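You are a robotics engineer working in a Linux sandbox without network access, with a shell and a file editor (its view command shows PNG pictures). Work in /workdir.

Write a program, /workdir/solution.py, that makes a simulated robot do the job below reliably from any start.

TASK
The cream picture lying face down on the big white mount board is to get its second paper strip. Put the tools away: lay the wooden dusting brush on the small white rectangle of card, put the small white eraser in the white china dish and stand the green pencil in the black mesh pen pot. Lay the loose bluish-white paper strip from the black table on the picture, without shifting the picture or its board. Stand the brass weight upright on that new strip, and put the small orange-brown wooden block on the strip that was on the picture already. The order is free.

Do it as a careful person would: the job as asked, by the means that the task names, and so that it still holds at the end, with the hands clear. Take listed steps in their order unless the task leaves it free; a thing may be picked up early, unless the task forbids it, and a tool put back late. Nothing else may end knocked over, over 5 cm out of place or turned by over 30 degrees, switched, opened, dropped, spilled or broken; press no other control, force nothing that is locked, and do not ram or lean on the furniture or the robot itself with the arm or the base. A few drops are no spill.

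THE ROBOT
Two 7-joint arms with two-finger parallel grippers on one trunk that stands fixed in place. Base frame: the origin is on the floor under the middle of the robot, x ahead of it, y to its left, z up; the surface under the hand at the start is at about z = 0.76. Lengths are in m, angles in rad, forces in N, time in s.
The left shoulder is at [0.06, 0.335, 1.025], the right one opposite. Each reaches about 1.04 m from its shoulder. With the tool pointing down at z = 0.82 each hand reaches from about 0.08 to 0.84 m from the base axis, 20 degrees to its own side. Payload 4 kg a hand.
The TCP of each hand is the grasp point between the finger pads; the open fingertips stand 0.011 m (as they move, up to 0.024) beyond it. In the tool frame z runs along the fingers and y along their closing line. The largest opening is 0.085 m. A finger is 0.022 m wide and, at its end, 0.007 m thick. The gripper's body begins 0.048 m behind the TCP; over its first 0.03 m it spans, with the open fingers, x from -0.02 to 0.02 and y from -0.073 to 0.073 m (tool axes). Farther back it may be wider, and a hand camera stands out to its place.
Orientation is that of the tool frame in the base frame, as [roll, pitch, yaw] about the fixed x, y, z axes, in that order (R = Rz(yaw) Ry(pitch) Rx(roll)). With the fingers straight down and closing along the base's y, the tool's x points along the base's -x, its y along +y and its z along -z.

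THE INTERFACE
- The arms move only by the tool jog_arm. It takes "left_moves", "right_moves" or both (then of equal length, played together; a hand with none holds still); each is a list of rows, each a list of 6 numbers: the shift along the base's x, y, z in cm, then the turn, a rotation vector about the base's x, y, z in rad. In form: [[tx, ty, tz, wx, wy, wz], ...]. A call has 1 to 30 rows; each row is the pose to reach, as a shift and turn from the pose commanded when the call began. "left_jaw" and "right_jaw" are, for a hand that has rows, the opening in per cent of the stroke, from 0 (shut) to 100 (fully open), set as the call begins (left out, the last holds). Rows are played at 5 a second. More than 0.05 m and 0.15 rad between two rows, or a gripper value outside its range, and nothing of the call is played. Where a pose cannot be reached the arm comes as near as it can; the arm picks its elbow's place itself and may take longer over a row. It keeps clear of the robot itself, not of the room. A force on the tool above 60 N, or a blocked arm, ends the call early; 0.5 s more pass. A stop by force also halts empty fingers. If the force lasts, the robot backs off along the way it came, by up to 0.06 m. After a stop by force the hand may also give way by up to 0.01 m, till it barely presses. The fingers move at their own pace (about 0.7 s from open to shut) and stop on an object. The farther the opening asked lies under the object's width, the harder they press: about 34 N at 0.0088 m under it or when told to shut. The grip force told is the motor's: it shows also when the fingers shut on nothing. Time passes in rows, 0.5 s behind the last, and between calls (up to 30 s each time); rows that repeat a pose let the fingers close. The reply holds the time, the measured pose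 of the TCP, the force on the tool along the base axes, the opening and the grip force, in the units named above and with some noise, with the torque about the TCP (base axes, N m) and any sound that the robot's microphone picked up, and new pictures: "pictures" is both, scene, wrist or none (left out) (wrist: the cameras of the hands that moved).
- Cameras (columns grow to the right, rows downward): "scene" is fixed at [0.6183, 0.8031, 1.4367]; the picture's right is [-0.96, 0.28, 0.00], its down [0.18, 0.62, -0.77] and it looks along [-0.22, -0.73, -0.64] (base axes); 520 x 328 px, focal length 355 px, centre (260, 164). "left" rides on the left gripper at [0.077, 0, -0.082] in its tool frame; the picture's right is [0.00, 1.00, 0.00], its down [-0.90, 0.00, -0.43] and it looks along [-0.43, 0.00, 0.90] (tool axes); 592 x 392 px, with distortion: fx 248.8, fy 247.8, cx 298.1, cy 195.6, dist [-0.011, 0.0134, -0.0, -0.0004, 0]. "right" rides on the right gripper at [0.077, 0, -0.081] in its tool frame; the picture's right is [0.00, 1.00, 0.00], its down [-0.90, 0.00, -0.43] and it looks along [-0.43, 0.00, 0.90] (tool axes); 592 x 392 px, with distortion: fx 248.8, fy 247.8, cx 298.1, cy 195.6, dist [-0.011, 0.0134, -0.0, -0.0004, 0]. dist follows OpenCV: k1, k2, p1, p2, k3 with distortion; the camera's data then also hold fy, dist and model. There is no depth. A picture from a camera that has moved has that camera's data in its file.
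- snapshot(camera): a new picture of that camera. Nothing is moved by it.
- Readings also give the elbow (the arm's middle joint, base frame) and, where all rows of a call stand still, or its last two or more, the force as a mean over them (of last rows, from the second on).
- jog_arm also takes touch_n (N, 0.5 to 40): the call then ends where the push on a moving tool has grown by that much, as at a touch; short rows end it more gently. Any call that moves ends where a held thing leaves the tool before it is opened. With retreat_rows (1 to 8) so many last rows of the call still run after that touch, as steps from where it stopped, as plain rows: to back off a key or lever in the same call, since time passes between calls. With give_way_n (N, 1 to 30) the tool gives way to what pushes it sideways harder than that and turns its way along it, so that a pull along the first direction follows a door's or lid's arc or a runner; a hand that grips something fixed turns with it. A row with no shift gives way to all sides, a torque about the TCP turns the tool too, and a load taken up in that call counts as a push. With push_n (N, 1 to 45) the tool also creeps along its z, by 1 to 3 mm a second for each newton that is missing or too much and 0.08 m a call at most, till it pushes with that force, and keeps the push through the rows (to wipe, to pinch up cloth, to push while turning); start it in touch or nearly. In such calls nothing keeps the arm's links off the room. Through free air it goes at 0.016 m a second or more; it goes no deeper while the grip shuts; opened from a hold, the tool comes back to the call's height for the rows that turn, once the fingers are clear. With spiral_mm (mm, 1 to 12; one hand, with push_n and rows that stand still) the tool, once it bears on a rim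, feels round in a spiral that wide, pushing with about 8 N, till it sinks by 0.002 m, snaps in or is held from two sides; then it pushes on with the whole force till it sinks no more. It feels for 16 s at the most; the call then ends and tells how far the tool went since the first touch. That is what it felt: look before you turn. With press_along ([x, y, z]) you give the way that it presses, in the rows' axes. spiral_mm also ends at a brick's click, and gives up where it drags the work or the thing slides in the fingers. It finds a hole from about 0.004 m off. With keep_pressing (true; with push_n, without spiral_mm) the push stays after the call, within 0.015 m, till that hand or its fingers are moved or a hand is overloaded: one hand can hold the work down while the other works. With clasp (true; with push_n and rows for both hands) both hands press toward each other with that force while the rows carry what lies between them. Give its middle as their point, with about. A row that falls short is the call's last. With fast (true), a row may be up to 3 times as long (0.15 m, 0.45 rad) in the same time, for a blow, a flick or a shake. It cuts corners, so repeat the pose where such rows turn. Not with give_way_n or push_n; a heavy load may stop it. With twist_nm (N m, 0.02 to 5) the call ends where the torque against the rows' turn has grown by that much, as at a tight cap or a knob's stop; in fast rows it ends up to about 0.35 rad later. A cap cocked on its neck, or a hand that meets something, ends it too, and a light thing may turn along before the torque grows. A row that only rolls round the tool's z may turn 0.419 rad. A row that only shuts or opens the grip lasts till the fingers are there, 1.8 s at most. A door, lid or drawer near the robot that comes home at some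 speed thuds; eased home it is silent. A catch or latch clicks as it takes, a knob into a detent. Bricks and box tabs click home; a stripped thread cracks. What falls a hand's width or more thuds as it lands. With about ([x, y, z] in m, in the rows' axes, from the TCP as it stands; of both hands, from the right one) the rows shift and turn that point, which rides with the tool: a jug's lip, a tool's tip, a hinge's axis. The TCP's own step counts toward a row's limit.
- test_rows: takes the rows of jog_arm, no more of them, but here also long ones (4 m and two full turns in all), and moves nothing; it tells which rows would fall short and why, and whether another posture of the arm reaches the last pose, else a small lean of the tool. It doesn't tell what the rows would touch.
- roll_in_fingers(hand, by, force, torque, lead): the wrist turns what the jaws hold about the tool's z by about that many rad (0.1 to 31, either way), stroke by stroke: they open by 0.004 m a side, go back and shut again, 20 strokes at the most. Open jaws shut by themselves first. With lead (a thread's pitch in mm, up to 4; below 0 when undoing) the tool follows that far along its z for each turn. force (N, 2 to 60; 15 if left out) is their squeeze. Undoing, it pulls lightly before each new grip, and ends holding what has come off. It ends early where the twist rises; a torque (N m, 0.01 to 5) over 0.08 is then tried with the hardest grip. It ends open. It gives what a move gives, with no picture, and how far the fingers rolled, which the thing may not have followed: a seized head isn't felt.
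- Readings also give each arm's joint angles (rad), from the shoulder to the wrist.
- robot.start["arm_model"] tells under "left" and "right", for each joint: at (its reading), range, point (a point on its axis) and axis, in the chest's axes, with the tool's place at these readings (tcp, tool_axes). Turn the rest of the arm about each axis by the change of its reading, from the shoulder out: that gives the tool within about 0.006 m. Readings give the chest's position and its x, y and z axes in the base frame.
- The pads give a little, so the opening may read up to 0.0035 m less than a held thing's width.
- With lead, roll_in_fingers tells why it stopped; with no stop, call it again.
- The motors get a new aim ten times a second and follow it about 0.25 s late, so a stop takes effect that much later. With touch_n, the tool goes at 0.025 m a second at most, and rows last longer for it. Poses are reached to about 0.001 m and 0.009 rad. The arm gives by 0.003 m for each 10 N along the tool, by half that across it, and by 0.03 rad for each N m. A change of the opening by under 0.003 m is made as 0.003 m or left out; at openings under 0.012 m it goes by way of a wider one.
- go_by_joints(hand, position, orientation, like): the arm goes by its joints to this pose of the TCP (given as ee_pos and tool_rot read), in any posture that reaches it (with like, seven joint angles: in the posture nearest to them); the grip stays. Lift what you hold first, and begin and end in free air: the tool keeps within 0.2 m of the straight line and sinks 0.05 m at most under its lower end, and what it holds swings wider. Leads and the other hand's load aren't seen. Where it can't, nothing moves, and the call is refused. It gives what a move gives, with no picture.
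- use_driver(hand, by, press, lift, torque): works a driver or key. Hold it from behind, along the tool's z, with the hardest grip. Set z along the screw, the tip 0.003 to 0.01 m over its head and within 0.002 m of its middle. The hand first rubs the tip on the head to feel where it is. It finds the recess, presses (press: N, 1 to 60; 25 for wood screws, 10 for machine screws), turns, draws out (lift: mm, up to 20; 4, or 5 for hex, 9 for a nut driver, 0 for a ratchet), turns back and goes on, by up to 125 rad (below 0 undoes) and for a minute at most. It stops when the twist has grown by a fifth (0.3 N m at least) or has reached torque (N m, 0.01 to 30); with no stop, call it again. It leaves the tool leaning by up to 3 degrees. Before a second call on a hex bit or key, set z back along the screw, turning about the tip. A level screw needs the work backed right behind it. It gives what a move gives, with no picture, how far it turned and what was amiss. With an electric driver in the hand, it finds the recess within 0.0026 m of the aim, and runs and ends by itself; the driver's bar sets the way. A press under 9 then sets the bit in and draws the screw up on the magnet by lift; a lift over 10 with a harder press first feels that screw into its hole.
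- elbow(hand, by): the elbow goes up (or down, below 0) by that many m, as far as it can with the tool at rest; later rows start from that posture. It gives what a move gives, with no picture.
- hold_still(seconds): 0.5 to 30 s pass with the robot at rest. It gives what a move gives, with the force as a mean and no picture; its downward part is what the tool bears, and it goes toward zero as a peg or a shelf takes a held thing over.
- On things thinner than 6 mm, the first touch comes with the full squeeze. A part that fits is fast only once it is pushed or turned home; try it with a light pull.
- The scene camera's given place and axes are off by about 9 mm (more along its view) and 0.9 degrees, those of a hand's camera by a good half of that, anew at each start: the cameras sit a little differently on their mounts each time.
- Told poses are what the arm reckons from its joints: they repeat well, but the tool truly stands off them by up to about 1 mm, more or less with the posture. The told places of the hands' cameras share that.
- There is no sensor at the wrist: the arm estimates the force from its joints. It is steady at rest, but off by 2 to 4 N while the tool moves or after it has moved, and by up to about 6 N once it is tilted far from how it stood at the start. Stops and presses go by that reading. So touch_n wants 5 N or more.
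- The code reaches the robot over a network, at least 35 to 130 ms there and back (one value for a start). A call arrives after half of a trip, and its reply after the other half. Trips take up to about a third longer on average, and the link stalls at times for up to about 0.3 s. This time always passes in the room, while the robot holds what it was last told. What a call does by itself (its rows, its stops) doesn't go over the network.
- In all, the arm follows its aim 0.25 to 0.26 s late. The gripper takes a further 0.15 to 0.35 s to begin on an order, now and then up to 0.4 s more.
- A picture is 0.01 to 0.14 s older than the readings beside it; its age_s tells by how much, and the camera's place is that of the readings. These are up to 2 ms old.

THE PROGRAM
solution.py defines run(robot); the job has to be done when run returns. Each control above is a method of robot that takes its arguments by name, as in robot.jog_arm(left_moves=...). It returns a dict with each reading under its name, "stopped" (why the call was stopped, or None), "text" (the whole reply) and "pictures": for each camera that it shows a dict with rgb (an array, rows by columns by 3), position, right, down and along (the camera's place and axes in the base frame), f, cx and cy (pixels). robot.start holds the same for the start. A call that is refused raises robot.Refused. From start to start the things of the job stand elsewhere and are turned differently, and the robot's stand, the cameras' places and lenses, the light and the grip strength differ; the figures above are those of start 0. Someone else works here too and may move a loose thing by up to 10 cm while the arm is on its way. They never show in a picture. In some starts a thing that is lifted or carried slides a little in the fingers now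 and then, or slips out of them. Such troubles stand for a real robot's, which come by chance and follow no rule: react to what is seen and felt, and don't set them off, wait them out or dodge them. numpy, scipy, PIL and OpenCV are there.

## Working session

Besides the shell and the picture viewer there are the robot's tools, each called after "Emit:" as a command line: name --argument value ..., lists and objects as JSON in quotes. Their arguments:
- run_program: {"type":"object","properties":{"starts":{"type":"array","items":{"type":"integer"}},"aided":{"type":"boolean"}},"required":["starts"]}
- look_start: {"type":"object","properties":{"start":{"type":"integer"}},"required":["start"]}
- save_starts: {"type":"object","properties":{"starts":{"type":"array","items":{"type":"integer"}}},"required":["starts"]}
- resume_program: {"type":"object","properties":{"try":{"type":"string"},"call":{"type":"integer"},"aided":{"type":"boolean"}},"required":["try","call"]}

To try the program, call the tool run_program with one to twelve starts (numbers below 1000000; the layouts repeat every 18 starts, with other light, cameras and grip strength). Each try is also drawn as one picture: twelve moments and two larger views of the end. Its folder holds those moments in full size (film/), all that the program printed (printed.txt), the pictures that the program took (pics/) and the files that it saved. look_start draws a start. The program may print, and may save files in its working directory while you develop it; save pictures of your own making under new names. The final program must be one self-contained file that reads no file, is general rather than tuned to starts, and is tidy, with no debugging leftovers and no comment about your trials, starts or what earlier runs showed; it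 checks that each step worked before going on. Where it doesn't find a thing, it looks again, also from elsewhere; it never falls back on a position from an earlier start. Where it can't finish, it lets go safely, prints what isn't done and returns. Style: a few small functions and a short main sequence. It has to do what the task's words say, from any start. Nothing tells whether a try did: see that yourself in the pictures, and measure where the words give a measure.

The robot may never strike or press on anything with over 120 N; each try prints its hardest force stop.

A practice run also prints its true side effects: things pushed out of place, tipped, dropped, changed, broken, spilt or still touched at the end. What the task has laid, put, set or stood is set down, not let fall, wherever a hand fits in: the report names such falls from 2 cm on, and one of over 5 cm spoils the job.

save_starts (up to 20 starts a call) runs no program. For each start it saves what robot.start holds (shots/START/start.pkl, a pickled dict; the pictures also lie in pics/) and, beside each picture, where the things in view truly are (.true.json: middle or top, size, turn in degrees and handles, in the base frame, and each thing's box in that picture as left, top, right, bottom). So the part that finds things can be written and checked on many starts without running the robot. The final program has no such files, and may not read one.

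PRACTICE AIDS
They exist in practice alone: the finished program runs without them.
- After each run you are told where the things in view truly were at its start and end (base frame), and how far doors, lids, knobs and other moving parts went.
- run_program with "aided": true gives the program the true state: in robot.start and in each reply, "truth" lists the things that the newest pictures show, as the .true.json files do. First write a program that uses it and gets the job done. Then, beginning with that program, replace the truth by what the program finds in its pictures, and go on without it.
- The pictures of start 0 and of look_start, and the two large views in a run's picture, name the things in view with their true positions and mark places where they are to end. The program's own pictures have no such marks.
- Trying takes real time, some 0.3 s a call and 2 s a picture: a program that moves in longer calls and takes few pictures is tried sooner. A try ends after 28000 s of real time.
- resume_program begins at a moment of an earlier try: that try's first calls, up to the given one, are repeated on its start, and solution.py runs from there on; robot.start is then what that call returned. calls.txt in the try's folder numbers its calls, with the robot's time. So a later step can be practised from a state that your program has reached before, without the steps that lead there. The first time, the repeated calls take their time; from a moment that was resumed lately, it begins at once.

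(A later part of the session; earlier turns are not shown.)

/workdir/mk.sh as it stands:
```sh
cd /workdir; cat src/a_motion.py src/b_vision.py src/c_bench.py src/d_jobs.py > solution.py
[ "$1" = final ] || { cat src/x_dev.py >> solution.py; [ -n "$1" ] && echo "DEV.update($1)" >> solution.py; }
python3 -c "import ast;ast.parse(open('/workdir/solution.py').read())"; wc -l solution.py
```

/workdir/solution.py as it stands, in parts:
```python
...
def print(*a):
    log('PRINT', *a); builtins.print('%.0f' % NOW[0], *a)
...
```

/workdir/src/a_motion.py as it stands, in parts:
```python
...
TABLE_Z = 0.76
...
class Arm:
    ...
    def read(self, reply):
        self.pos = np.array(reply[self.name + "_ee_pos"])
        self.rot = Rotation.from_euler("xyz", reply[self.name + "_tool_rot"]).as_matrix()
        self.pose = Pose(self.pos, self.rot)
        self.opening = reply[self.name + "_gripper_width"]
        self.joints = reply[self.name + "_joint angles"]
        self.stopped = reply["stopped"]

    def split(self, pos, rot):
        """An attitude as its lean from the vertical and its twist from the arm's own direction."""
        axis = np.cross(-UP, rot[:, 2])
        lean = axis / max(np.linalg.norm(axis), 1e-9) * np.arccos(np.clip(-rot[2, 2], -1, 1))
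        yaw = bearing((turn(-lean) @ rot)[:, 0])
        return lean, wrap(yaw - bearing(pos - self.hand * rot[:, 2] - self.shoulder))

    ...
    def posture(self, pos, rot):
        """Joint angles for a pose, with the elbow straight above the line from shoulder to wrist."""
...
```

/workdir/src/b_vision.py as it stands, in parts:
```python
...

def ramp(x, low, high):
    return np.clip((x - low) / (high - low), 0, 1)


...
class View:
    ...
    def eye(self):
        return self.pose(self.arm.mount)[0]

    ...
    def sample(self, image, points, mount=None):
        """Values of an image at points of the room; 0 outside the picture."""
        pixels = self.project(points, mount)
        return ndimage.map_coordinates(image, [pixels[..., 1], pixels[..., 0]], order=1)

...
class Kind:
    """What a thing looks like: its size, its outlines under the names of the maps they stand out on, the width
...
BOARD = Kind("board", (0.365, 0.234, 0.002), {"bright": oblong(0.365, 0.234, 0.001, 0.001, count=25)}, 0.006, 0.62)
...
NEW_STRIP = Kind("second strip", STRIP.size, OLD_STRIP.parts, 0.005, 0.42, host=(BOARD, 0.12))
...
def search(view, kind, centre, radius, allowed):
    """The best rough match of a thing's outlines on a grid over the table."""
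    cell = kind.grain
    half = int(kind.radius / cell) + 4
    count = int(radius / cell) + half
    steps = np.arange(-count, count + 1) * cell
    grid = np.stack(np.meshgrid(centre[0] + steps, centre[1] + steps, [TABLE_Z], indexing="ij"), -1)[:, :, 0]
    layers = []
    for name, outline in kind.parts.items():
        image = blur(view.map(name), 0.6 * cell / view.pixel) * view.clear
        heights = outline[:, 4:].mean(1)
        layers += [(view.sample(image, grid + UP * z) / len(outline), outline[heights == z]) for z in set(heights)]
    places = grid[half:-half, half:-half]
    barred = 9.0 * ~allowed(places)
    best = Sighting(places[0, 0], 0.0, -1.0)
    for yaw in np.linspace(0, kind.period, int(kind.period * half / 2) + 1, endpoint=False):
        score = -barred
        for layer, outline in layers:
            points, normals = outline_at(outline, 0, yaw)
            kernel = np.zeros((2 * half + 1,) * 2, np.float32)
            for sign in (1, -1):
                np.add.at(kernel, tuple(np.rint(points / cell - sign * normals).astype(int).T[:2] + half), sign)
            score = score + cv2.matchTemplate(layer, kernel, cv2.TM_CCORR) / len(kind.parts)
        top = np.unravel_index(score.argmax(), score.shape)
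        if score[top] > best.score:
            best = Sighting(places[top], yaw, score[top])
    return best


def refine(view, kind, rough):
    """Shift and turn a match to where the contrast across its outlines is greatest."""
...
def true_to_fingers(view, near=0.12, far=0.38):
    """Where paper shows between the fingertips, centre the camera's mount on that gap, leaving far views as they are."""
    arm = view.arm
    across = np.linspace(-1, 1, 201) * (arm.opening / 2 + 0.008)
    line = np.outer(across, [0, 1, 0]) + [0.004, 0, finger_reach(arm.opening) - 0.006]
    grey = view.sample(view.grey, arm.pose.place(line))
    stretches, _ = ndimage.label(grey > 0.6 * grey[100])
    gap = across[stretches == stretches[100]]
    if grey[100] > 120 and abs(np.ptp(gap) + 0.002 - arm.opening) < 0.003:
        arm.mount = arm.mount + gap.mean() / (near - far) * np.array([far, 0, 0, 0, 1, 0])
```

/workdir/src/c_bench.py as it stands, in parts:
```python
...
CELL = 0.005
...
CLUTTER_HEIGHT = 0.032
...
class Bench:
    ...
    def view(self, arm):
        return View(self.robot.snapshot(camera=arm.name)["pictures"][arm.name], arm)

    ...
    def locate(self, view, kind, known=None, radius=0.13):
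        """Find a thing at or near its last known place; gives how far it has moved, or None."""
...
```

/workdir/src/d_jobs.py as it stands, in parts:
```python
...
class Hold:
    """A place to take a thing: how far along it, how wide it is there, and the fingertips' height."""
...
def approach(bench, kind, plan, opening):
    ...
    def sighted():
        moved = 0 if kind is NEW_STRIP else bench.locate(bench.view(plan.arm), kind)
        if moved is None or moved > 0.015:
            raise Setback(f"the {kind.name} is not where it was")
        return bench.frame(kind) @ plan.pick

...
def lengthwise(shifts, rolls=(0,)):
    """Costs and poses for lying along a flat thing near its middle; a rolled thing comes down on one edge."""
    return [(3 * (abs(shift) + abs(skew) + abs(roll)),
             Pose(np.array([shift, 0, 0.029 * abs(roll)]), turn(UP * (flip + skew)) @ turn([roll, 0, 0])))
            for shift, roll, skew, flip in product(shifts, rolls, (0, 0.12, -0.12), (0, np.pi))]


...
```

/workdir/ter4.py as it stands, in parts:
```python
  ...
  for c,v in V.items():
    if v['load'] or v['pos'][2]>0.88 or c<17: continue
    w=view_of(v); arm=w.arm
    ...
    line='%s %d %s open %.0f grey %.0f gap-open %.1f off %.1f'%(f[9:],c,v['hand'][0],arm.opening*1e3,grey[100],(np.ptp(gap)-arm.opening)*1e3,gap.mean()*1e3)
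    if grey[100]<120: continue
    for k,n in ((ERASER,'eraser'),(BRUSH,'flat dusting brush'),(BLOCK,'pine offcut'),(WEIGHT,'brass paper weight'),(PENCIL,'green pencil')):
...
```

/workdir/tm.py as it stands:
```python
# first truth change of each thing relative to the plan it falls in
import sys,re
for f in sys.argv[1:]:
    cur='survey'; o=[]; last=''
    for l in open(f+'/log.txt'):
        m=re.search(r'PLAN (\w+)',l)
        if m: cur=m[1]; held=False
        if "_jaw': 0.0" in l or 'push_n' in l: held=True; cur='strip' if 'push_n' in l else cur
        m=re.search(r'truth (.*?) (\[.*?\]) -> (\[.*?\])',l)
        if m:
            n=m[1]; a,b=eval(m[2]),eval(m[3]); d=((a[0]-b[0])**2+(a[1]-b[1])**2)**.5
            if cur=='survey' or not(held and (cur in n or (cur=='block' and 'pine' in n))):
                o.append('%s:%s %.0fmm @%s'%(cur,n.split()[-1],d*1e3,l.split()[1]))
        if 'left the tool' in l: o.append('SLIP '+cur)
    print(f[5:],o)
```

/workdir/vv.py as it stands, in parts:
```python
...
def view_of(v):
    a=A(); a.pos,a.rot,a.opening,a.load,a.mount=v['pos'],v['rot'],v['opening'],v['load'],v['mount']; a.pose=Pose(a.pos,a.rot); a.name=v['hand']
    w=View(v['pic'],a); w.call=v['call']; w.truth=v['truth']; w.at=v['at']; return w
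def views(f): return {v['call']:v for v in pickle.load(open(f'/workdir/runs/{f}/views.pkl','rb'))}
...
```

```bash
cd /workdir && sed -i 's/abs(np.ptp(gap) + 0.002 - arm.opening) < 0.003/abs(np.ptp(gap) - 0.945 * arm.opening) < 0.0025/' src/b_vision.py && python3 - <<'E'
p='src/d_jobs.py'; s=open(p).read()
s=s.replace('''        moved = 0 if kind is NEW_STRIP else bench.locate(bench.view(plan.arm), kind)
''','''        view = bench.view(plan.arm)
        true_to_fingers(view)
        moved = 0 if kind is NEW_STRIP else bench.locate(view, kind)
''')
open(p,'w').write(s)
E
sed -e "s/if v\['load'\] or v\['pos'\]\[2\]>0.88 or c<17: continue/if v['load'] or v['opening']<0.08 or c<17: continue/" -e "s/if grey\[100\]<120: continue/if grey[100]<120 or abs(np.ptp(gap)-arm.opening)>0.012: continue/" ter4.py > ter5.py && python3 ter5.py
```

```text
16 69 l open 85 grey 208 gap-open -3.7 off 1.8 | block 0.1 -> -0.5
16 148 l open 85 grey 230 gap-open -3.7 off 1.8 | block 0.3 -> -0.4
23 71 l open 85 grey 221 gap-open -5.2 off 0.5 | block 0.7 -> 0.5
37 69 l open 85 grey 233 gap-open -5.8 off 0.8 | block 0.9 -> 0.6
38 35 l open 85 grey 196 gap-open -10.8 off -1.8 | eraser 1.6 -> 1.6
38 70 l open 85 grey 214 gap-open -3.2 off 2.0 | block 1.1 -> 0.4
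39 71 l open 85 grey 228 gap-open -4.7 off 0.3 | block -0.4 -> -0.5
42 55 l open 85 grey 252 gap-open -9.8 off -2.8 | block 0.7 -> 0.7
44 55 l open 85 grey 234 gap-open -6.8 off 2.3 | block 0.9 -> -0.1
44 70 l open 85 grey 246 gap-open -4.8 off 1.3 | block 1.8 -> 1.4
44 109 l open 85 grey 214 gap-open -5.2 off 1.0
44 111 l open 85 grey 205 gap-open -5.2 off 1.5 | weight 0.5 -> -0.2
49 21 r open 85 grey 201 gap-open -0.7 off -2.8
49 36 l open 85 grey 218 gap-open -8.8 off 2.8
49 45 r open 85 grey 190 gap-open -3.7 off -1.8
49 169 l open 85 grey 228 gap-open -5.7 off 2.3 | brush 0.7 -> 0.2
50 70 l open 85 grey 243 gap-open -5.3 off 1.0 | block 0.6 -> 0.3
53 70 l open 85 grey 247 gap-open -6.3 off 0.0 | block 0.9 -> 0.9
pine offcut 11 [0.87 0.66] [1.76 1.39]
eraser 1 [1.57 1.57] [1.57 1.57]
brass paper weight 1 [0.53 0.18] [0.53 0.18]
flat dusting brush 1 [0.68 0.23] [0.68 0.23]
```

```bash
cd /workdir && bash mk.sh final && awk 'length>120{print FILENAME":"FNR": "length": "$0}' src/[a-d]_*.py; python3 -m pyflakes solution.py 2>&1 | head; python3 - <<'E'
import ast,re,collections
src=open('/workdir/solution.py').read(); t=ast.parse(src)
names=set()
for n in ast.walk(t):
    if isinstance(n,(ast.FunctionDef,ast.ClassDef)): names.add(n.name)
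    if isinstance(n,ast.Name) and isinstance(n.ctx,ast.Store): names.add(n.id)
    if isinstance(n,ast.Attribute) and isinstance(n.ctx,ast.Store): names.add(n.attr)
    if isinstance(n,ast.alias): names.add(n.asname or n.name)
    if isinstance(n,ast.arg): names.add(n.arg)
print([n for n in names if len(re.findall(r'\b%s\b'%re.escape(n),src))<2])
print(sorted(((n.end_lineno-n.lineno+1,n.name) for n in ast.walk(t) if isinstance(n,ast.FunctionDef)),reverse=True)[:12])
for k in re.findall(r'^    "(\w+)":',src,re.M): print(k,src.count('"%s"'%k),end='; ')
E
```

```text
1031 solution.py
src/a_motion.py:202: 122:             self.read(self.robot.go_by_joints(hand=self.name, position=pos.tolist(), like=self.posture(pos, rot).tolist(),
src/b_vision.py:285: 122:         gaps = [view.sample(field, points[use], mounts[view.arm]) - x[3] for view, field, use in zip(views, fields, used)]
src/b_vision.py:300: 121:     """Where paper shows between the fingertips, centre the camera's mount on that gap, leaving far views as they are."""
src/c_bench.py:7: 122: GRID = np.stack(np.meshgrid(np.arange(0.1, 1.1, CELL), np.arange(-0.7, 0.8, CELL), [TABLE_Z], indexing="ij"), -1)[:, :, 0]
src/c_bench.py:41: 123:         gaps = [np.maximum(ndimage.map_coordinates(self.clutter, cells, order=1, mode="nearest"), height - CLUTTER_HEIGHT)]
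src/d_jobs.py:264: 122:         (Hold(-0.035, 0.02, 0.002), Hold(0.04, 0.054, 0.002, 0.5)), lambda hold: lengthwise([0], np.arange(-4, 5) * 0.1)),
python3.13: No module named pyflakes
['__missing__', 'run', '__matmul__']
[(27, 'search'), (24, 'calibrate'), (23, 'draw'), (22, 'refine'), (17, 'transfer'), (17, 'choose'), (17, '__init__'), (16, 'path'), (15, 'survey'), (15, 'locate'), (15, 'find'), (15, 'carry')]
bright 7; white 5; beige 2; wood 2; orange 2; brass 2; green 3; sleeve 2; print 2; wire 2; detail 2; bluish 2; 
```

```bash
cd /workdir && python3 - <<'E'
def sub(p,a,b):
    s=open(p).read(); assert s.count(a)==1,(p,a); open(p,'w').write(s.replace(a,b))
sub('src/a_motion.py','''        try:
            self.read(self.robot.go_by_joints(hand=self.name, position=pos.tolist(), like=self.posture(pos, rot).tolist(),
                                              orientation=Rotation.from_matrix(rot).as_euler("xyz").tolist()))
''','''        angles, joints = Rotation.from_matrix(rot).as_euler("xyz").tolist(), self.posture(pos, rot).tolist()
        try:
            self.read(self.robot.go_by_joints(hand=self.name, position=pos.tolist(), orientation=angles, like=joints))
''')
sub('src/b_vision.py','''        gaps = [view.sample(field, points[use], mounts[view.arm]) - x[3] for view, field, use in zip(views, fields, used)]
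''','''        gaps = [view.sample(field, points[use], mounts[view.arm]) - x[3]
                for view, field, use in zip(views, fields, used)]
''')
sub('src/b_vision.py','''"""Where paper shows between the fingertips, centre the camera's mount on that gap, leaving far views as they are."""''',
 '''"""Where paper shows between the fingertips, centre the camera's mount on that gap without moving far things."""''')
sub('src/b_vision.py','''def ramp(x, low, high):''','''def table_grid(xs, ys):
    return np.stack(np.meshgrid(xs, ys, [TABLE_Z], indexing="ij"), -1)[:, :, 0]


def ramp(x, low, high):''')
sub('src/b_vision.py','''    grid = np.stack(np.meshgrid(centre[0] + steps, centre[1] + steps, [TABLE_Z], indexing="ij"), -1)[:, :, 0]
''','''    grid = table_grid(centre[0] + steps, centre[1] + steps)
''')
sub('src/c_bench.py','''GRID = np.stack(np.meshgrid(np.arange(0.1, 1.1, CELL), np.arange(-0.7, 0.8, CELL), [TABLE_Z], indexing="ij"), -1)[:, :, 0]''',
 '''GRID = table_grid(np.arange(0.1, 1.1, CELL), np.arange(-0.7, 0.8, CELL))''')
sub('src/c_bench.py','''        gaps = [np.maximum(ndimage.map_coordinates(self.clutter, cells, order=1, mode="nearest"), height - CLUTTER_HEIGHT)]
''','''        aside = ndimage.map_coordinates(self.clutter, cells, order=1, mode="nearest")
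        gaps = [np.maximum(aside, height - CLUTTER_HEIGHT)]
''')
sub('src/d_jobs.py','''        (Hold(-0.035, 0.02, 0.002), Hold(0.04, 0.054, 0.002, 0.5)), lambda hold: lengthwise([0], np.arange(-4, 5) * 0.1)),''',
'''        (Hold(-0.035, 0.02, 0.002), Hold(0.04, 0.054, 0.002, 0.5)),
        lambda hold: lengthwise([0], np.arange(-4, 5) * 0.1)),''')
E
awk 'length>120{print FILENAME":"FNR": "length}' src/[a-d]_*.py; bash mk.sh
```

```text
1136 solution.py
```

Emit:
run_program --starts '[39,40,41,43,45,46]' --aided true

```text
start 39: the program ran to its end; ended at 286 s after 149 calls; force stops 0; side effects: none; picture: runs/026_start39/film.png
truly, at the start (base frame, m): flat dusting brush middle [0.408, 0.27, 0.765], turned 0.0 degrees; mount board offcut middle [0.771, 0.345, 0.761], turned 5.0 degrees; eraser middle [0.431, 0.185, 0.767], turned 133.0 degrees; white china dish middle [0.53, -0.291, 0.781], turned -1.0 degrees; green pencil middle [0.739, 0.112, 0.764], turned 86.0 degrees; pen pot middle [0.857, 0.113, 0.809], turned 160.0 degrees; paper strip middle [0.43, -0.18, 0.76], its own corners [[0.402, -0.032, 0.76], [0.412, -0.329, 0.76], [0.458, -0.328, 0.761], [0.448, -0.031, 0.761]], 100% lying open; watercolour picture middle [0.475, 0.22, 0.761], its own corners [[0.387, 0.359, 0.762], [0.398, 0.076, 0.762], [0.562, 0.082, 0.762], [0.551, 0.365, 0.762]], 100% lying open; brass paper weight middle [0.535, -0.02, 0.782], turned -54.0 degrees; pine offcut middle [0.667, 0.217, 0.767], turned -117.0 degrees; picture's paper strip middle [0.532, 0.23, 0.762], its own corners [[0.503, 0.378, 0.763], [0.515, 0.081, 0.763], [0.561, 0.083, 0.762], [0.549, 0.38, 0.762]], 100% lying open; white mount board middle [0.476, 0.218, 0.761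], turned -88.0 degrees; third length of tape middle [0.514, 0.542, 0.775], its own corners [[0.5, 0.551, 0.761], [0.53, 0.54, 0.761], [0.531, 0.541, 0.79], [0.5, 0.55, 0.79]], 18% lying open; second length of tape middle [0.542, 0.554, 0.775], its own corners [[0.531, 0.54, 0.761], [0.545, 0.573, 0.761], [0.546, 0.569, 0.79], [0.532, 0.541, 0.79]], 19% lying open; fourth length of tape middle [0.499, 0.568, 0.775], its own corners [[0.506, 0.584, 0.761], [0.499, 0.552, 0.761], [0.5, 0.551, 0.79], [0.507, 0.584, 0.79]], 19% lying open; opened tape roll middle [0.521, 0.564, 0.775], turned -90.0 degrees
truly, at the end (base frame, m): flat dusting brush middle [0.771, 0.345, 0.766], turned -85.0 degrees; mount board offcut middle [0.771, 0.345, 0.761], turned 5.0 degrees; eraser middle [0.536, -0.291, 0.771], turned 0.0 degrees; white china dish middle [0.53, -0.291, 0.781], turned -1.0 degrees; green pencil middle [0.864, 0.099, 0.836], turned -56.0 degrees; pen pot middle [0.857, 0.113, 0.809], turned 160.0 degrees; paper strip middle [0.46, 0.222, 0.761], its own corners [[0.429, 0.369, 0.762], [0.445, 0.073, 0.763], [0.492, 0.075, 0.763], [0.475, 0.372, 0.763]], 100% lying open; watercolour picture middle [0.474, 0.22, 0.761], its own corners [[0.387, 0.358, 0.762], [0.398, 0.075, 0.762], [0.562, 0.082, 0.762], [0.55, 0.365, 0.762]], 100% lying open; brass paper weight middle [0.46, 0.226, 0.783], turned -6.0 degrees; pine offcut middle [0.532, 0.231, 0.768], turned 92.0 degrees; picture's paper strip middle [0.532, 0.23, 0.762], its own corners [[0.502, 0.377, 0.763], [0.515, 0.081, 0.763], [0.561, 0.083, 0.762], [0.548, 0.379, 0.762]], 100% lying open; third length of tape middle [0.514, 0.542, 0.775], its own corners [[0.5, 0.551, 0.761], [0.53, 0.54, 0.761], [0.531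, 0.541, 0.79], [0.5, 0.55, 0.79]], 18% lying open; opened tape roll middle [0.521, 0.564, 0.775], turned -90.0 degrees; second length of tape middle [0.542, 0.554, 0.775], its own corners [[0.531, 0.54, 0.761], [0.545, 0.573, 0.761], [0.546, 0.569, 0.79], [0.532, 0.541, 0.79]], 19% lying open; bone folder middle [0.425, -0.7, 0.763], turned 78.0 degrees; aluminium ruler middle [0.672, 0.483, 0.764], turned -88.0 degrees
truly, parts that move: near turn button turns from 0 (shut) to 90 (open) degrees: 0 at the start, 0 to 0 on the way, 0 at the end; left turn button turns from 0 (shut) to 90 (open) degrees: 0 at the start, 0 to 0 on the way, 0 at the end; far turn button turns from 0 (shut) to 90 (open) degrees: 0 at the start, 0 to 0 on the way, 0 at the end
286 All done.

start 40: the program ran to its end; ended at 304 s after 151 calls; force stops 0; side effects: none; picture: runs/026_start40/film.png
truly, at the start (base frame, m): flat dusting brush middle [0.308, 0.27, 0.765], turned 0.0 degrees; mount board offcut middle [0.775, 0.299, 0.761], turned 149.0 degrees; eraser middle [0.328, 0.205, 0.767], turned 57.0 degrees; white china dish middle [0.4, -0.419, 0.781], turned 97.0 degrees; green pencil middle [0.572, 0.24, 0.764], turned 108.0 degrees; pen pot middle [0.711, 0.067, 0.809], turned -81.0 degrees; paper strip middle [0.33, -0.18, 0.76], its own corners [[0.302, -0.032, 0.76], [0.312, -0.329, 0.76], [0.358, -0.328, 0.761], [0.348, -0.031, 0.761]], 100% lying open; watercolour picture middle [0.375, 0.22, 0.761], its own corners [[0.287, 0.359, 0.762], [0.298, 0.076, 0.762], [0.462, 0.082, 0.762], [0.451, 0.365, 0.762]], 100% lying open; brass paper weight middle [0.432, -0.129, 0.782], turned 2.0 degrees; pine offcut middle [0.594, -0.012,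 0.767], turned -87.0 degrees; picture's paper strip middle [0.432, 0.23, 0.762], its own corners [[0.403, 0.378, 0.763], [0.415, 0.081, 0.763], [0.462, 0.083, 0.762], [0.449, 0.38, 0.762]], 100% lying open; white mount board middle [0.376, 0.218, 0.761], turned -88.0 degrees
truly, at the end (base frame, m): flat dusting brush middle [0.776, 0.297, 0.766], turned -121.0 degrees; mount board offcut middle [0.775, 0.299, 0.761], turned 149.0 degrees; eraser middle [0.406, -0.421, 0.771], turned -15.0 degrees; white china dish middle [0.4, -0.419, 0.781], turned 97.0 degrees; green pencil middle [0.713, 0.051, 0.836], turned -89.0 degrees; pen pot middle [0.711, 0.067, 0.809], turned -81.0 degrees; paper strip middle [0.363, 0.22, 0.761], its own corners [[0.327, 0.366, 0.762], [0.352, 0.07, 0.763], [0.398, 0.074, 0.763], [0.374, 0.369, 0.763]], 100% lying open; watercolour picture middle [0.375, 0.22, 0.761], its own corners [[0.287, 0.358, 0.762], [0.298, 0.075, 0.762], [0.462, 0.082, 0.762], [0.451, 0.365, 0.762]], 100% lying open; brass paper weight middle [0.364, 0.222, 0.783], turned 8.0 degrees; pine offcut middle [0.432, 0.23, 0.768], turned -88.0 degrees; picture's paper strip middle [0.432, 0.23, 0.762], its own corners [[0.402, 0.378, 0.763], [0.415, 0.081, 0.763], [0.462, 0.083, 0.762], [0.449, 0.38, 0.762]], 100% lying open; opened tape roll middle [0.421, 0.564, 0.775], turned -90.0 degrees; second length of tape middle [0.442, 0.554, 0.775], its own corners [[0.431, 0.54, 0.761], [0.445, 0.573, 0.761], [0.446, 0.569, 0.79], [0.432, 0.541, 0.79]], 19% lying open; bone folder middle [0.325, -0.7, 0.763], turned 78.0 degrees; aluminium ruler middle [0.572, 0.483, 0.764], turned -88.0 degrees; brown backing board middle [0.6, -0.705, 0.761], turned 1.0 degrees
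truly, parts that move: near turn button turns from 0 (shut) to 90 (open) degrees: 0 at the start, 0 to 0 on the way, 0 at the end; right turn button turns from 0 (shut) to 90 (open) degrees: 0 at the start, 0 to 0 on the way, 0 at the end; left turn button turns from 0 (shut) to 90 (open) degrees: 0 at the start, 0 to 0 on the way, 0 at the end; far turn button turns from 0 (shut) to 90 (open) degrees: 0 at the start, 0 to 0 on the way, 0 at the end
304 All done.

start 41: the program ran to its end; ended at 298 s after 147 calls; force stops 0; side effects: none; picture: runs/026_start41/film.png
truly, at the start (base frame, m): flat dusting brush middle [0.358, 0.32, 0.765], turned 0.0 degrees; mount board offcut middle [0.835, 0.363, 0.761], turned 174.0 degrees; eraser middle [0.382, 0.189, 0.767], turned 80.0 degrees; white china dish middle [0.491, -0.23, 0.781], turned 79.0 degrees; green pencil middle [0.646, 0.337, 0.764], turned 71.0 degrees; pen pot middle [0.755, 0.217, 0.809], turned -142.0 degrees; paper strip middle [0.38, -0.13, 0.76], its own corners [[0.352, 0.018, 0.76], [0.362, -0.279, 0.76], [0.408, -0.278, 0.761], [0.398, 0.019, 0.761]], 100% lying open; watercolour picture middle [0.425, 0.27, 0.761], its own corners [[0.337, 0.409, 0.762], [0.348, 0.126, 0.762], [0.512, 0.132, 0.762], [0.501, 0.415, 0.762]], 100% lying open; brass paper weight middle [0.536, -0.082, 0.782], turned -98.0 degrees; pine offcut middle [0.627, 0.11, 0.767], turned -2.0 degrees; picture's paper strip middle [0.482, 0.28, 0.762], its own corners [[0.453, 0.428, 0.763], [0.465, 0.131, 0.763], [0.512, 0.133, 0.762], [0.499, 0.43, 0.762]], 100% lying open; white mount board middle [0.426, 0.268, 0.761], turned -88.0 degrees; third length of tape middle [0.464, 0.592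, 0.775], its own corners [[0.45, 0.601, 0.761], [0.48, 0.59, 0.761], [0.481, 0.591, 0.79], [0.45, 0.6, 0.79]], 18% lying open; aluminium ruler middle [0.622, 0.533, 0.764], turned -88.0 degrees; second length of tape middle [0.492, 0.604, 0.775], its own corners [[0.481, 0.59, 0.761], [0.495, 0.623, 0.761], [0.496, 0.619, 0.79], [0.482, 0.591, 0.79]], 19% lying open; opened tape roll middle [0.471, 0.614, 0.775], turned -90.0 degrees
truly, at the end (base frame, m): flat dusting brush middle [0.834, 0.363, 0.766], turned -96.0 degrees; mount board offcut middle [0.835, 0.363, 0.761], turned 174.0 degrees; eraser middle [0.495, -0.227, 0.771], turned 15.0 degrees; white china dish middle [0.491, -0.23, 0.781], turned 79.0 degrees; green pencil middle [0.77, 0.212, 0.836], turned -15.0 degrees; pen pot middle [0.755, 0.217, 0.809], turned -142.0 degrees; paper strip middle [0.4, 0.267, 0.762], its own corners [[0.378, 0.415, 0.762], [0.377, 0.119, 0.763], [0.423, 0.119, 0.763], [0.424, 0.415, 0.762]], 100% lying open; watercolour picture middle [0.425, 0.27, 0.761], its own corners [[0.337, 0.409, 0.762], [0.348, 0.126, 0.762], [0.512, 0.132, 0.762], [0.501, 0.415, 0.762]], 100% lying open; brass paper weight middle [0.402, 0.266, 0.783], turned -99.0 degrees; pine offcut middle [0.482, 0.281, 0.768], turned -87.0 degrees; picture's paper strip middle [0.482, 0.28, 0.762], its own corners [[0.453, 0.428, 0.763], [0.465, 0.131, 0.763], [0.512, 0.133, 0.762], [0.499, 0.43, 0.762]], 100% lying open; opened tape roll middle [0.471, 0.614, 0.775], turned -90.0 degrees; second length of tape middle [0.492, 0.604, 0.775], its own corners [[0.481, 0.59, 0.761], [0.495, 0.623, 0.761], [0.496, 0.619, 0.79], [0.482, 0.591, 0.79]], 19% lying open; bone folder middle [0.375, -0.65,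 0.763], turned 78.0 degrees; aluminium ruler middle [0.622, 0.533, 0.764], turned -88.0 degrees; brown backing board middle [0.65, -0.655, 0.761], turned 1.0 degrees
truly, parts that move: near turn button turns from 0 (shut) to 90 (open) degrees: 0 at the start, 0 to 0 on the way, 0 at the end; left turn button turns from 0 (shut) to 90 (open) degrees: 0 at the start, 0 to 0 on the way, 0 at the end
298 All done.

start 43: the program ran to its end; ended at 309 s after 161 calls; force stops 0; side effects: none; picture: runs/026_start43/film.png
truly, at the start (base frame, m): flat dusting brush middle [0.358, 0.37, 0.765], turned 0.0 degrees; mount board offcut middle [0.684, 0.457, 0.761], turned 120.0 degrees; eraser middle [0.415, 0.25, 0.767], turned 48.0 degrees; white china dish middle [0.496, -0.165, 0.781], turned 9.0 degrees; green pencil middle [0.704, 0.281, 0.764], turned -5.0 degrees; pen pot middle [0.82, 0.165, 0.809], turned 106.0 degrees; paper strip middle [0.38, -0.08, 0.76], its own corners [[0.352, 0.068, 0.76], [0.362, -0.229, 0.76], [0.408, -0.228, 0.761], [0.398, 0.069, 0.761]], 100% lying open; watercolour picture middle [0.425, 0.32, 0.761], its own corners [[0.337, 0.459, 0.762], [0.348, 0.176, 0.762], [0.512, 0.182, 0.762], [0.501, 0.465, 0.762]], 100% lying open; brass paper weight middle [0.489, 0.025, 0.782], turned -74.0 degrees; pine offcut middle [0.599, 0.095, 0.767], turned -53.0 degrees; picture's paper strip middle [0.482, 0.33, 0.762], its own corners [[0.453, 0.478, 0.763], [0.465, 0.181, 0.763], [0.512, 0.183, 0.762], [0.499, 0.48, 0.762]], 100% lying open; white mount board middle [0.426, 0.318, 0.761], turned -88.0 degrees; near turn button middle [0.591, -0.183, 0.792], turned to 0.0 degrees (shut 0.0, open 90.0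); third length of tape middle [0.464, 0.642, 0.775], its own corners [[0.45, 0.651, 0.761], [0.48, 0.64, 0.761], [0.481, 0.641, 0.79], [0.45, 0.65, 0.79]], 18% lying open; second length of tape middle [0.492, 0.654, 0.775], its own corners [[0.481, 0.64, 0.761], [0.495, 0.673, 0.761], [0.496, 0.669, 0.79], [0.482, 0.641, 0.79]], 19% lying open; opened tape roll middle [0.471, 0.664, 0.775], turned -90.0 degrees
truly, at the end (base frame, m): flat dusting brush middle [0.684, 0.458, 0.766], turned 31.0 degrees; mount board offcut middle [0.684, 0.457, 0.761], turned 120.0 degrees; eraser middle [0.501, -0.169, 0.771], turned -30.0 degrees; white china dish middle [0.496, -0.165, 0.781], turned 9.0 degrees; green pencil middle [0.825, 0.153, 0.833], turned 107.0 degrees; pen pot middle [0.82, 0.165, 0.809], turned 106.0 degrees; paper strip middle [0.411, 0.321, 0.762], its own corners [[0.379, 0.468, 0.762], [0.396, 0.172, 0.763], [0.442, 0.175, 0.763], [0.426, 0.471, 0.762]], 100% lying open; watercolour picture middle [0.425, 0.32, 0.761], its own corners [[0.337, 0.459, 0.762], [0.348, 0.176, 0.762], [0.512, 0.182, 0.762], [0.501, 0.465, 0.762]], 100% lying open; brass paper weight middle [0.415, 0.322, 0.783], turned 67.0 degrees; pine offcut middle [0.481, 0.328, 0.768], turned -87.0 degrees; picture's paper strip middle [0.482, 0.33, 0.762], its own corners [[0.453, 0.478, 0.763], [0.465, 0.181, 0.763], [0.512, 0.183, 0.762], [0.499, 0.48, 0.762]], 100% lying open; bone folder middle [0.375, -0.6, 0.763], turned 78.0 degrees; opened tape roll middle [0.471, 0.664, 0.775], turned -90.0 degrees; second length of tape middle [0.492, 0.654, 0.775], its own corners [[0.481, 0.64, 0.761], [0.495, 0.673, 0.761], [0.496, 0.669, 0.79], [0.482, 0.641, 0.79]], 19% lying open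; aluminium ruler middle [0.622, 0.583, 0.764], turned -88.0 degrees; brown backing board middle [0.65, -0.605, 0.761], turned 1.0 degrees
truly, parts that move: near turn button turns from 0 (shut) to 90 (open) degrees: 0 at the start, 0 to 0 on the way, 0 at the end; left turn button turns from 0 (shut) to 90 (open) degrees: 0 at the start, 0 to 0 on the way, 0 at the end; far turn button turns from 0 (shut) to 90 (open) degrees: 0 at the start, 0 to 0 on the way, 0 at the end
194 Trying again to stand the weight on the second strip: the weight is not where it was.
309 All done.

start 45: the program ran to its end; ended at 311 s after 150 calls; force stops 0; side effects: none; picture: runs/026_start45/film.png
truly, at the start (base frame, m): flat dusting brush middle [0.308, 0.27, 0.765], turned 0.0 degrees; mount board offcut middle [0.764, 0.229, 0.761], turned 61.0 degrees; eraser middle [0.348, 0.174, 0.767], turned 56.0 degrees; white china dish middle [0.363, -0.47, 0.781], turned 96.0 degrees; green pencil middle [0.634, 0.39, 0.764], turned -5.0 degrees; pen pot middle [0.723, 0.018, 0.809], turned 134.0 degrees; paper strip middle [0.33, -0.18, 0.76], its own corners [[0.302, -0.032, 0.76], [0.312, -0.329, 0.76], [0.358, -0.328, 0.761], [0.348, -0.031, 0.761]], 100% lying open; watercolour picture middle [0.375, 0.22, 0.761], its own corners [[0.287, 0.359, 0.762], [0.298, 0.076, 0.762], [0.462, 0.082, 0.762], [0.451, 0.365, 0.762]], 100% lying open; brass paper weight middle [0.609, 0.096, 0.782], turned 39.0 degrees; pine offcut middle [0.4, -0.02, 0.767], turned -94.0 degrees; picture's paper strip middle [0.432, 0.23, 0.762], its own corners [[0.403, 0.378, 0.763], [0.415, 0.081, 0.763], [0.462, 0.083, 0.762], [0.449, 0.38, 0.762]], 100% lying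 open; white mount board middle [0.376, 0.218, 0.761], turned -88.0 degrees; near turn button middle [0.54, -0.283, 0.792], turned to 0.0 degrees (shut 0.0, open 90.0); left turn button middle [0.653, -0.081, 0.792], turned to 0.0 degrees (shut 0.0, open 90.0); filler sheet middle [0.665, -0.271, 0.785], its own corners [[0.57, -0.116, 0.785], [0.57, -0.426, 0.785], [0.76, -0.426, 0.785], [0.76, -0.116, 0.785]], 100% lying open; white window mat middle [0.665, -0.271, 0.784], turned -90.0 degrees
truly, at the end (base frame, m): flat dusting brush middle [0.763, 0.228, 0.766], turned -27.0 degrees; mount board offcut middle [0.764, 0.229, 0.761], turned 61.0 degrees; eraser middle [0.369, -0.473, 0.771], turned -30.0 degrees; white china dish middle [0.363, -0.47, 0.781], turned 96.0 degrees; green pencil middle [0.726, 0.002, 0.835], turned -77.0 degrees; pen pot middle [0.723, 0.018, 0.809], turned 134.0 degrees; paper strip middle [0.359, 0.218, 0.761], its own corners [[0.329, 0.365, 0.762], [0.343, 0.068, 0.763], [0.389, 0.071, 0.763], [0.375, 0.367, 0.762]], 100% lying open; watercolour picture middle [0.375, 0.221, 0.761], its own corners [[0.288, 0.359, 0.762], [0.298, 0.076, 0.762], [0.462, 0.082, 0.762], [0.451, 0.365, 0.762]], 100% lying open; brass paper weight middle [0.361, 0.217, 0.783], turned -5.0 degrees; pine offcut middle [0.431, 0.227, 0.768], turned -87.0 degrees; picture's paper strip middle [0.432, 0.23, 0.762], its own corners [[0.403, 0.378, 0.763], [0.415, 0.081, 0.763], [0.461, 0.083, 0.762], [0.449, 0.38, 0.762]], 100% lying open; opened tape roll middle [0.421, 0.564, 0.775], turned -90.0 degrees; second length of tape middle [0.442, 0.554, 0.775], its own corners [[0.431, 0.54, 0.761], [0.445, 0.573, 0.761], [0.446, 0.569, 0.79], [0.432,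 0.541, 0.79]], 19% lying open; bone folder middle [0.325, -0.7, 0.763], turned 78.0 degrees; aluminium ruler middle [0.572, 0.483, 0.764], turned -88.0 degrees; brown backing board middle [0.6, -0.705, 0.761], turned 1.0 degrees
truly, parts that move: near turn button turns from 0 (shut) to 90 (open) degrees: 0 at the start, 0 to 0 on the way, 0 at the end; left turn button turns from 0 (shut) to 90 (open) degrees: 0 at the start, 0 to 0 on the way, 0 at the end; right turn button turns from 0 (shut) to 90 (open) degrees: 0 at the start, 0 to 0 on the way, 0 at the end; far turn button turns from 0 (shut) to 90 (open) degrees: 0 at the start, 0 to 0 on the way, 0 at the end
311 All done.

start 46: the program ran to its end; ended at 81 s after 45 calls; force stops 0; side effects: none; picture: runs/026_start46/film.png
truly, at the start (base frame, m): flat dusting brush middle [0.308, 0.42, 0.765], turned 0.0 degrees; mount board offcut middle [0.784, 0.44, 0.761], turned -21.0 degrees; eraser middle [0.358, 0.32, 0.767], turned -100.0 degrees; white china dish middle [0.445, -0.148, 0.781], turned 74.0 degrees; green pencil middle [0.601, 0.539, 0.764], turned 173.0 degrees; pen pot middle [0.73, 0.243, 0.809], turned 100.0 degrees; paper strip middle [0.33, -0.03, 0.76], its own corners [[0.302, 0.118, 0.76], [0.312, -0.179, 0.76], [0.358, -0.178, 0.761], [0.348, 0.119, 0.761]], 100% lying open; watercolour picture middle [0.375, 0.371, 0.761], its own corners [[0.287, 0.509, 0.762], [0.298, 0.226, 0.762], [0.462, 0.232, 0.762], [0.451, 0.515, 0.762]], 100% lying open; brass paper weight middle [0.416, 0.041, 0.782], turned -161.0 degrees; pine offcut middle [0.565, 0.315, 0.767], turned 80.0 degrees; picture's paper strip middle [0.432, 0.381, 0.762], its own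 corners [[0.403, 0.528, 0.763], [0.415, 0.231, 0.763], [0.461, 0.233, 0.762], [0.449, 0.53, 0.762]], 100% lying open; white mount board middle [0.376, 0.368, 0.761], turned -88.0 degrees; near turn button middle [0.541, -0.133, 0.792], turned to 0.0 degrees (shut 0.0, open 90.0); left turn button middle [0.653, 0.069, 0.792], turned to 0.0 degrees (shut 0.0, open 90.0); aluminium ruler middle [0.572, 0.633, 0.764], turned -88.0 degrees; third length of tape middle [0.414, 0.692, 0.775], its own corners [[0.399, 0.701, 0.761], [0.43, 0.69, 0.761], [0.431, 0.691, 0.79], [0.4, 0.7, 0.79]], 18% lying open
truly, at the end (base frame, m): flat dusting brush middle [0.308, 0.42, 0.765], turned 0.0 degrees; mount board offcut middle [0.784, 0.44, 0.761], turned -21.0 degrees; eraser middle [0.358, 0.32, 0.767], turned -100.0 degrees; white china dish middle [0.445, -0.148, 0.781], turned 74.0 degrees; green pencil middle [0.601, 0.539, 0.764], turned 173.0 degrees; pen pot middle [0.73, 0.243, 0.809], turned 100.0 degrees; paper strip middle [0.33, -0.03, 0.76], its own corners [[0.302, 0.118, 0.76], [0.312, -0.179, 0.76], [0.358, -0.178, 0.761], [0.348, 0.119, 0.761]], 100% lying open; watercolour picture middle [0.375, 0.371, 0.761], its own corners [[0.287, 0.509, 0.762], [0.298, 0.226, 0.762], [0.462, 0.232, 0.762], [0.451, 0.515, 0.762]], 100% lying open; brass paper weight middle [0.416, 0.041, 0.782], turned -161.0 degrees; pine offcut middle [0.565, 0.315, 0.767], turned 80.0 degrees; picture's paper strip middle [0.432, 0.381, 0.762], its own corners [[0.403, 0.528, 0.763], [0.415, 0.231, 0.763], [0.461, 0.233, 0.762], [0.449, 0.53, 0.762]], 100% lying open; right turn button middle [0.677, -0.311, 0.792], turned to 0.0 degrees (shut 0.0, open 90.0); second length of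 tape middle [0.442, 0.704, 0.775], its own corners [[0.431, 0.69, 0.761], [0.445, 0.723, 0.761], [0.445, 0.719, 0.79], [0.432, 0.691, 0.79]], 19% lying open; opened tape roll middle [0.421, 0.714, 0.775], turned -90.0 degrees; far turn button middle [0.789, -0.109, 0.792], turned to 0.0 degrees (shut 0.0, open 90.0); filler sheet middle [0.665, -0.121, 0.785], its own corners [[0.57, 0.034, 0.785], [0.57, -0.276, 0.785], [0.76, -0.276, 0.785], [0.76, 0.034, 0.785]], 100% lying open
truly, parts that move: near turn button turns from 0 (shut) to 90 (open) degrees: 0 at the start, 0 to 0 on the way, 0 at the end; left turn button turns from 0 (shut) to 90 (open) degrees: 0 at the start, 0 to 0 on the way, 0 at the end; right turn button turns from 0 (shut) to 90 (open) degrees: 0 at the start, 0 to 0 on the way, 0 at the end; far turn button turns from 0 (shut) to 90 (open) degrees: 0 at the start, 0 to 0 on the way, 0 at the end
81 Stopping: the board is nowhere to be seen.
81 Not done: lay the brush on the card; put the eraser in the dish; put the block on the first strip; lay the second strip on the picture; stand the weight on the second strip; stand the pencil in the pot.
```

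```bash
cd /workdir && python3 tm.py runs/026_start*; grep -h END runs/026_start*/log.txt; python3 vv.py 4 0.7 026_start46 8:bright 10:bright 3:bright 20:bright 22:bright 24:bright 2>&1 | tail -2; python3 - <<'E'
from vv import *
V=views('026_start46')
for c,v in V.items():
    w=view_of(v); s=search(w,BOARD,w.eye,0.4,lambda P:np.ones(P.shape[:-1],bool)); r=refine(w,BOARD,s)
    print(c,v['hand'],w.eye.round(2),'%.2f %.2f seen %.2f'%(s.score,r.score,r.seen),r.pos.round(3),round(np.degrees(r.yaw)))
E
```

```text
026_start39 []
026_start40 []
026_start41 []
026_start43 ['weight:weight 43mm @#96', 'weight:weight 5mm @#97', 'weight:weight 30mm @#98']
026_start45 []
026_start46 []
 285.9 #149 END picture 1 board 0 old 1
 304.2 #151 END picture 1 board 0 old 1
 297.8 #147 END picture 0 board 0 old 0
 309.1 #161 END picture 0 board 0 old 0
 310.8 #150 END picture 1 board 0 old 1
  81.0 #45 END picture 0 board 0 old 0
3 right [ 0.54 -0.22  1.16] 0.63 0.43 seen 0.75 [ 0.653 -0.146  0.76 ] 90
5 right [ 0.72 -0.22  1.16] 0.40 0.38 seen 0.94 [ 0.705 -0.211  0.76 ] 0
8 left [0.56 0.3  1.16] 0.57 0.58 seen 0.79 [0.369 0.374 0.76 ] 92
10 left [0.72 0.3  1.16] 0.40 0.27 seen 0.36 [ 0.611 -0.042  0.76 ] 0
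13 right [ 0.54 -0.22  1.16] 0.61 0.43 seen 0.74 [ 0.654 -0.146  0.76 ] 90
15 right [ 0.72 -0.22  1.16] 0.42 0.39 seen 0.61 [ 0.621 -0.21   0.76 ] 0
18 left [0.55 0.3  1.16] 0.58 0.59 seen 0.79 [0.37  0.374 0.76 ] 92
20 left [0.72 0.3  1.16] 0.40 0.25 seen 0.37 [ 0.611 -0.043  0.76 ] -1
22 left [0.47 0.41 1.05] 0.59 0.61 seen 0.86 [0.372 0.372 0.76 ] 92
24 left [0.62 0.4  1.06] 0.28 0.02 seen 0.74 [0.522 0.39  0.76 ] 3
26 left [0.82 0.4  1.06] 0.22 0.20 seen 0.87 [0.718 0.497 0.76 ] 92
28 left [0.47 0.11 1.05] 0.47 0.51 seen 0.72 [0.378 0.375 0.76 ] 92
30 left [0.62 0.14 1.06] 0.33 0.34 seen 0.49 [ 0.703 -0.04   0.76 ] 0
32 left [0.82 0.15 1.06] 0.40 0.15 seen 0.60 [0.672 0.001 0.76 ] 89
35 right [ 0.46 -0.06  1.05] 0.27 0.02 seen 0.53 [ 0.47  -0.261  0.76 ] 35
37 right [ 0.62 -0.09  1.06] 0.31 0.11 seen 1.00 [ 0.641 -0.14   0.76 ] 115
39 right [ 0.82 -0.1   1.06] 0.40 0.43 seen 0.76 [ 0.679 -0.092  0.76 ] 90
41 right [ 0.48 -0.35  1.05] 0.26 0.25 seen 0.41 [ 0.493 -0.065  0.76 ] 1
43 right [ 0.62 -0.35  1.06] 0.48 0.41 seen 0.48 [ 0.644 -0.136  0.76 ] 90
45 right [ 0.82 -0.35  1.06] 0.42 0.41 seen 0.56 [ 0.678 -0.135  0.76 ] 90
```

View /workdir/v/m.png

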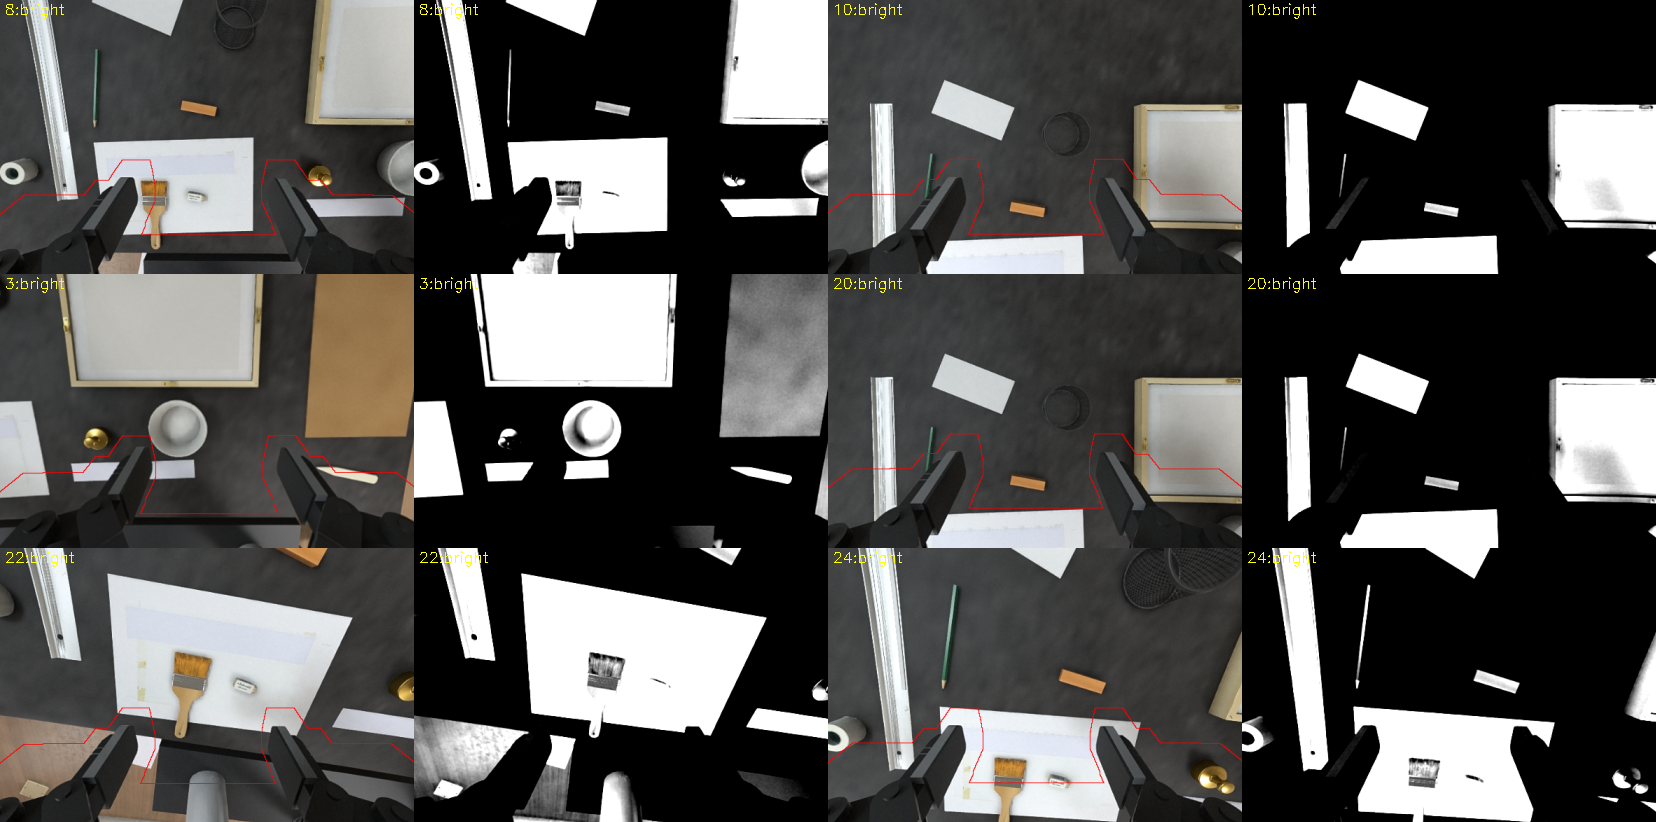

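```bash
cd /workdir && grep -h "spot " runs/01[5-9]_start*/log.txt runs/02*_start*/log.txt | awk '$2=="#16" || $2=="#10"' | grep True | sed -E 's/.*spot (.*) True score ([0-9.]+).*/\1:\2/' | sort | awk -F: '{a[$1]=a[$1]" "$2} END{for(k in a){n=split(a[k],x," "); printf "%s n=%d low:",k,n; for(i=1;i<=10;i++) printf " %s",x[i]; print " med",x[int(n/2)]}}'
```

```text
pencil n=35 low: 0.49 0.52 0.55 0.56 0.57 0.57 0.57 0.58 0.58 0.58 med 0.60
eraser n=35 low: 0.41 0.44 0.44 0.44 0.48 0.48 0.49 0.49 0.49 0.49 med 0.52
dish n=35 low: 0.64 0.67 0.67 0.67 0.67 0.67 0.67 0.68 0.69 0.70 med 0.81
weight n=35 low: 0.65 0.67 0.68 0.68 0.68 0.69 0.71 0.71 0.71 0.71 med 0.76
board n=37 low: 0.64 0.73 0.78 0.78 0.78 0.80 0.80 0.80 0.81 0.81 med 0.84
block n=35 low: 0.72 0.75 0.76 0.80 0.80 0.81 0.81 0.81 0.82 0.82 med 0.83
first strip n=37 low: 0.55 0.59 0.59 0.60 0.60 0.65 0.68 0.68 0.69 0.69 med 0.72
card n=37 low: 0.76 0.78 0.78 0.80 0.81 0.82 0.83 0.83 0.84 0.84 med 0.86
pen pot n=35 low: 0.29 0.31 0.33 0.33 0.34 0.36 0.37 0.37 0.37 0.38 med 0.43
loose strip n=37 low: 0.77 0.77 0.77 0.77 0.77 0.79 0.83 0.83 0.84 0.84 med 0.86
brush n=35 low: 0.81 0.81 0.82 0.83 0.83 0.83 0.83 0.84 0.84 0.84 med 0.85
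```

```bash
cd /workdir && cat > tbo.py <<'E'
import sys,glob,pickle,numpy as np,cv2
cv2.setNumThreads(1)
from vv import *
seen={}
for f in sorted(glob.glob('/workdir/runs/*_start*/views.pkl')): seen[int(f.split('start')[1].split('/')[0])]=f.split('/')[-2]
gr=float(sys.argv[1])
K=Kind('b',BOARD.size,BOARD.parts,gr,0.5)
out=[]
for s,f in sorted(seen.items()):
    V=views(f); t=V[max(V)]['truth'].get('white mount board')
    if not t: continue
    tr=fa=0
    for c,v in list(V.items())[:4]:
        w=view_of(v); w.arm.mount=np.zeros(6)
        r=refine(w,K,search(w,K,w.eye,0.4,lambda P:np.ones(P.shape[:-1],bool)))
        if np.linalg.norm((r.pos-t['centre'])[:2])<0.02: tr=max(tr,r.score)
        else: fa=max(fa,r.score)
    out.append((s,round(float(tr),2),round(float(fa),2)))
print(gr,'true low',sorted(out,key=lambda o:o[1])[:8],'\n false high',sorted(out,key=lambda o:-o[2])[:6])
E
(OMP_NUM_THREADS=1 python3 tbo.py 0.006 > v/o1.txt &  OMP_NUM_THREADS=1 python3 tbo.py 0.008 > v/o2.txt; wait); cat v/o1.txt v/o2.txt
```

```text
Traceback (most recent call last):
  File "/workdir/tbo.py", line 10, in <module>
    V=views(f); t=V[max(V)]['truth'].get('white mount board')
  File "/workdir/vv.py", line 10, in views
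    def views(f): return {v['call']:v for v in pickle.load(open(f'/workdir/runs/{f}/views.pkl','rb'))}
                          ~^^^^^^^^
KeyError: 'call'
Traceback (most recent call last):
  File "/workdir/tbo.py", line 10, in <module>
    V=views(f); t=V[max(V)]['truth'].get('white mount board')
  File "/workdir/vv.py", line 10, in views
    def views(f): return {v['call']:v for v in pickle.load(open(f'/workdir/runs/{f}/views.pkl','rb'))}
                          ~^^^^^^^^
KeyError: 'call'
```

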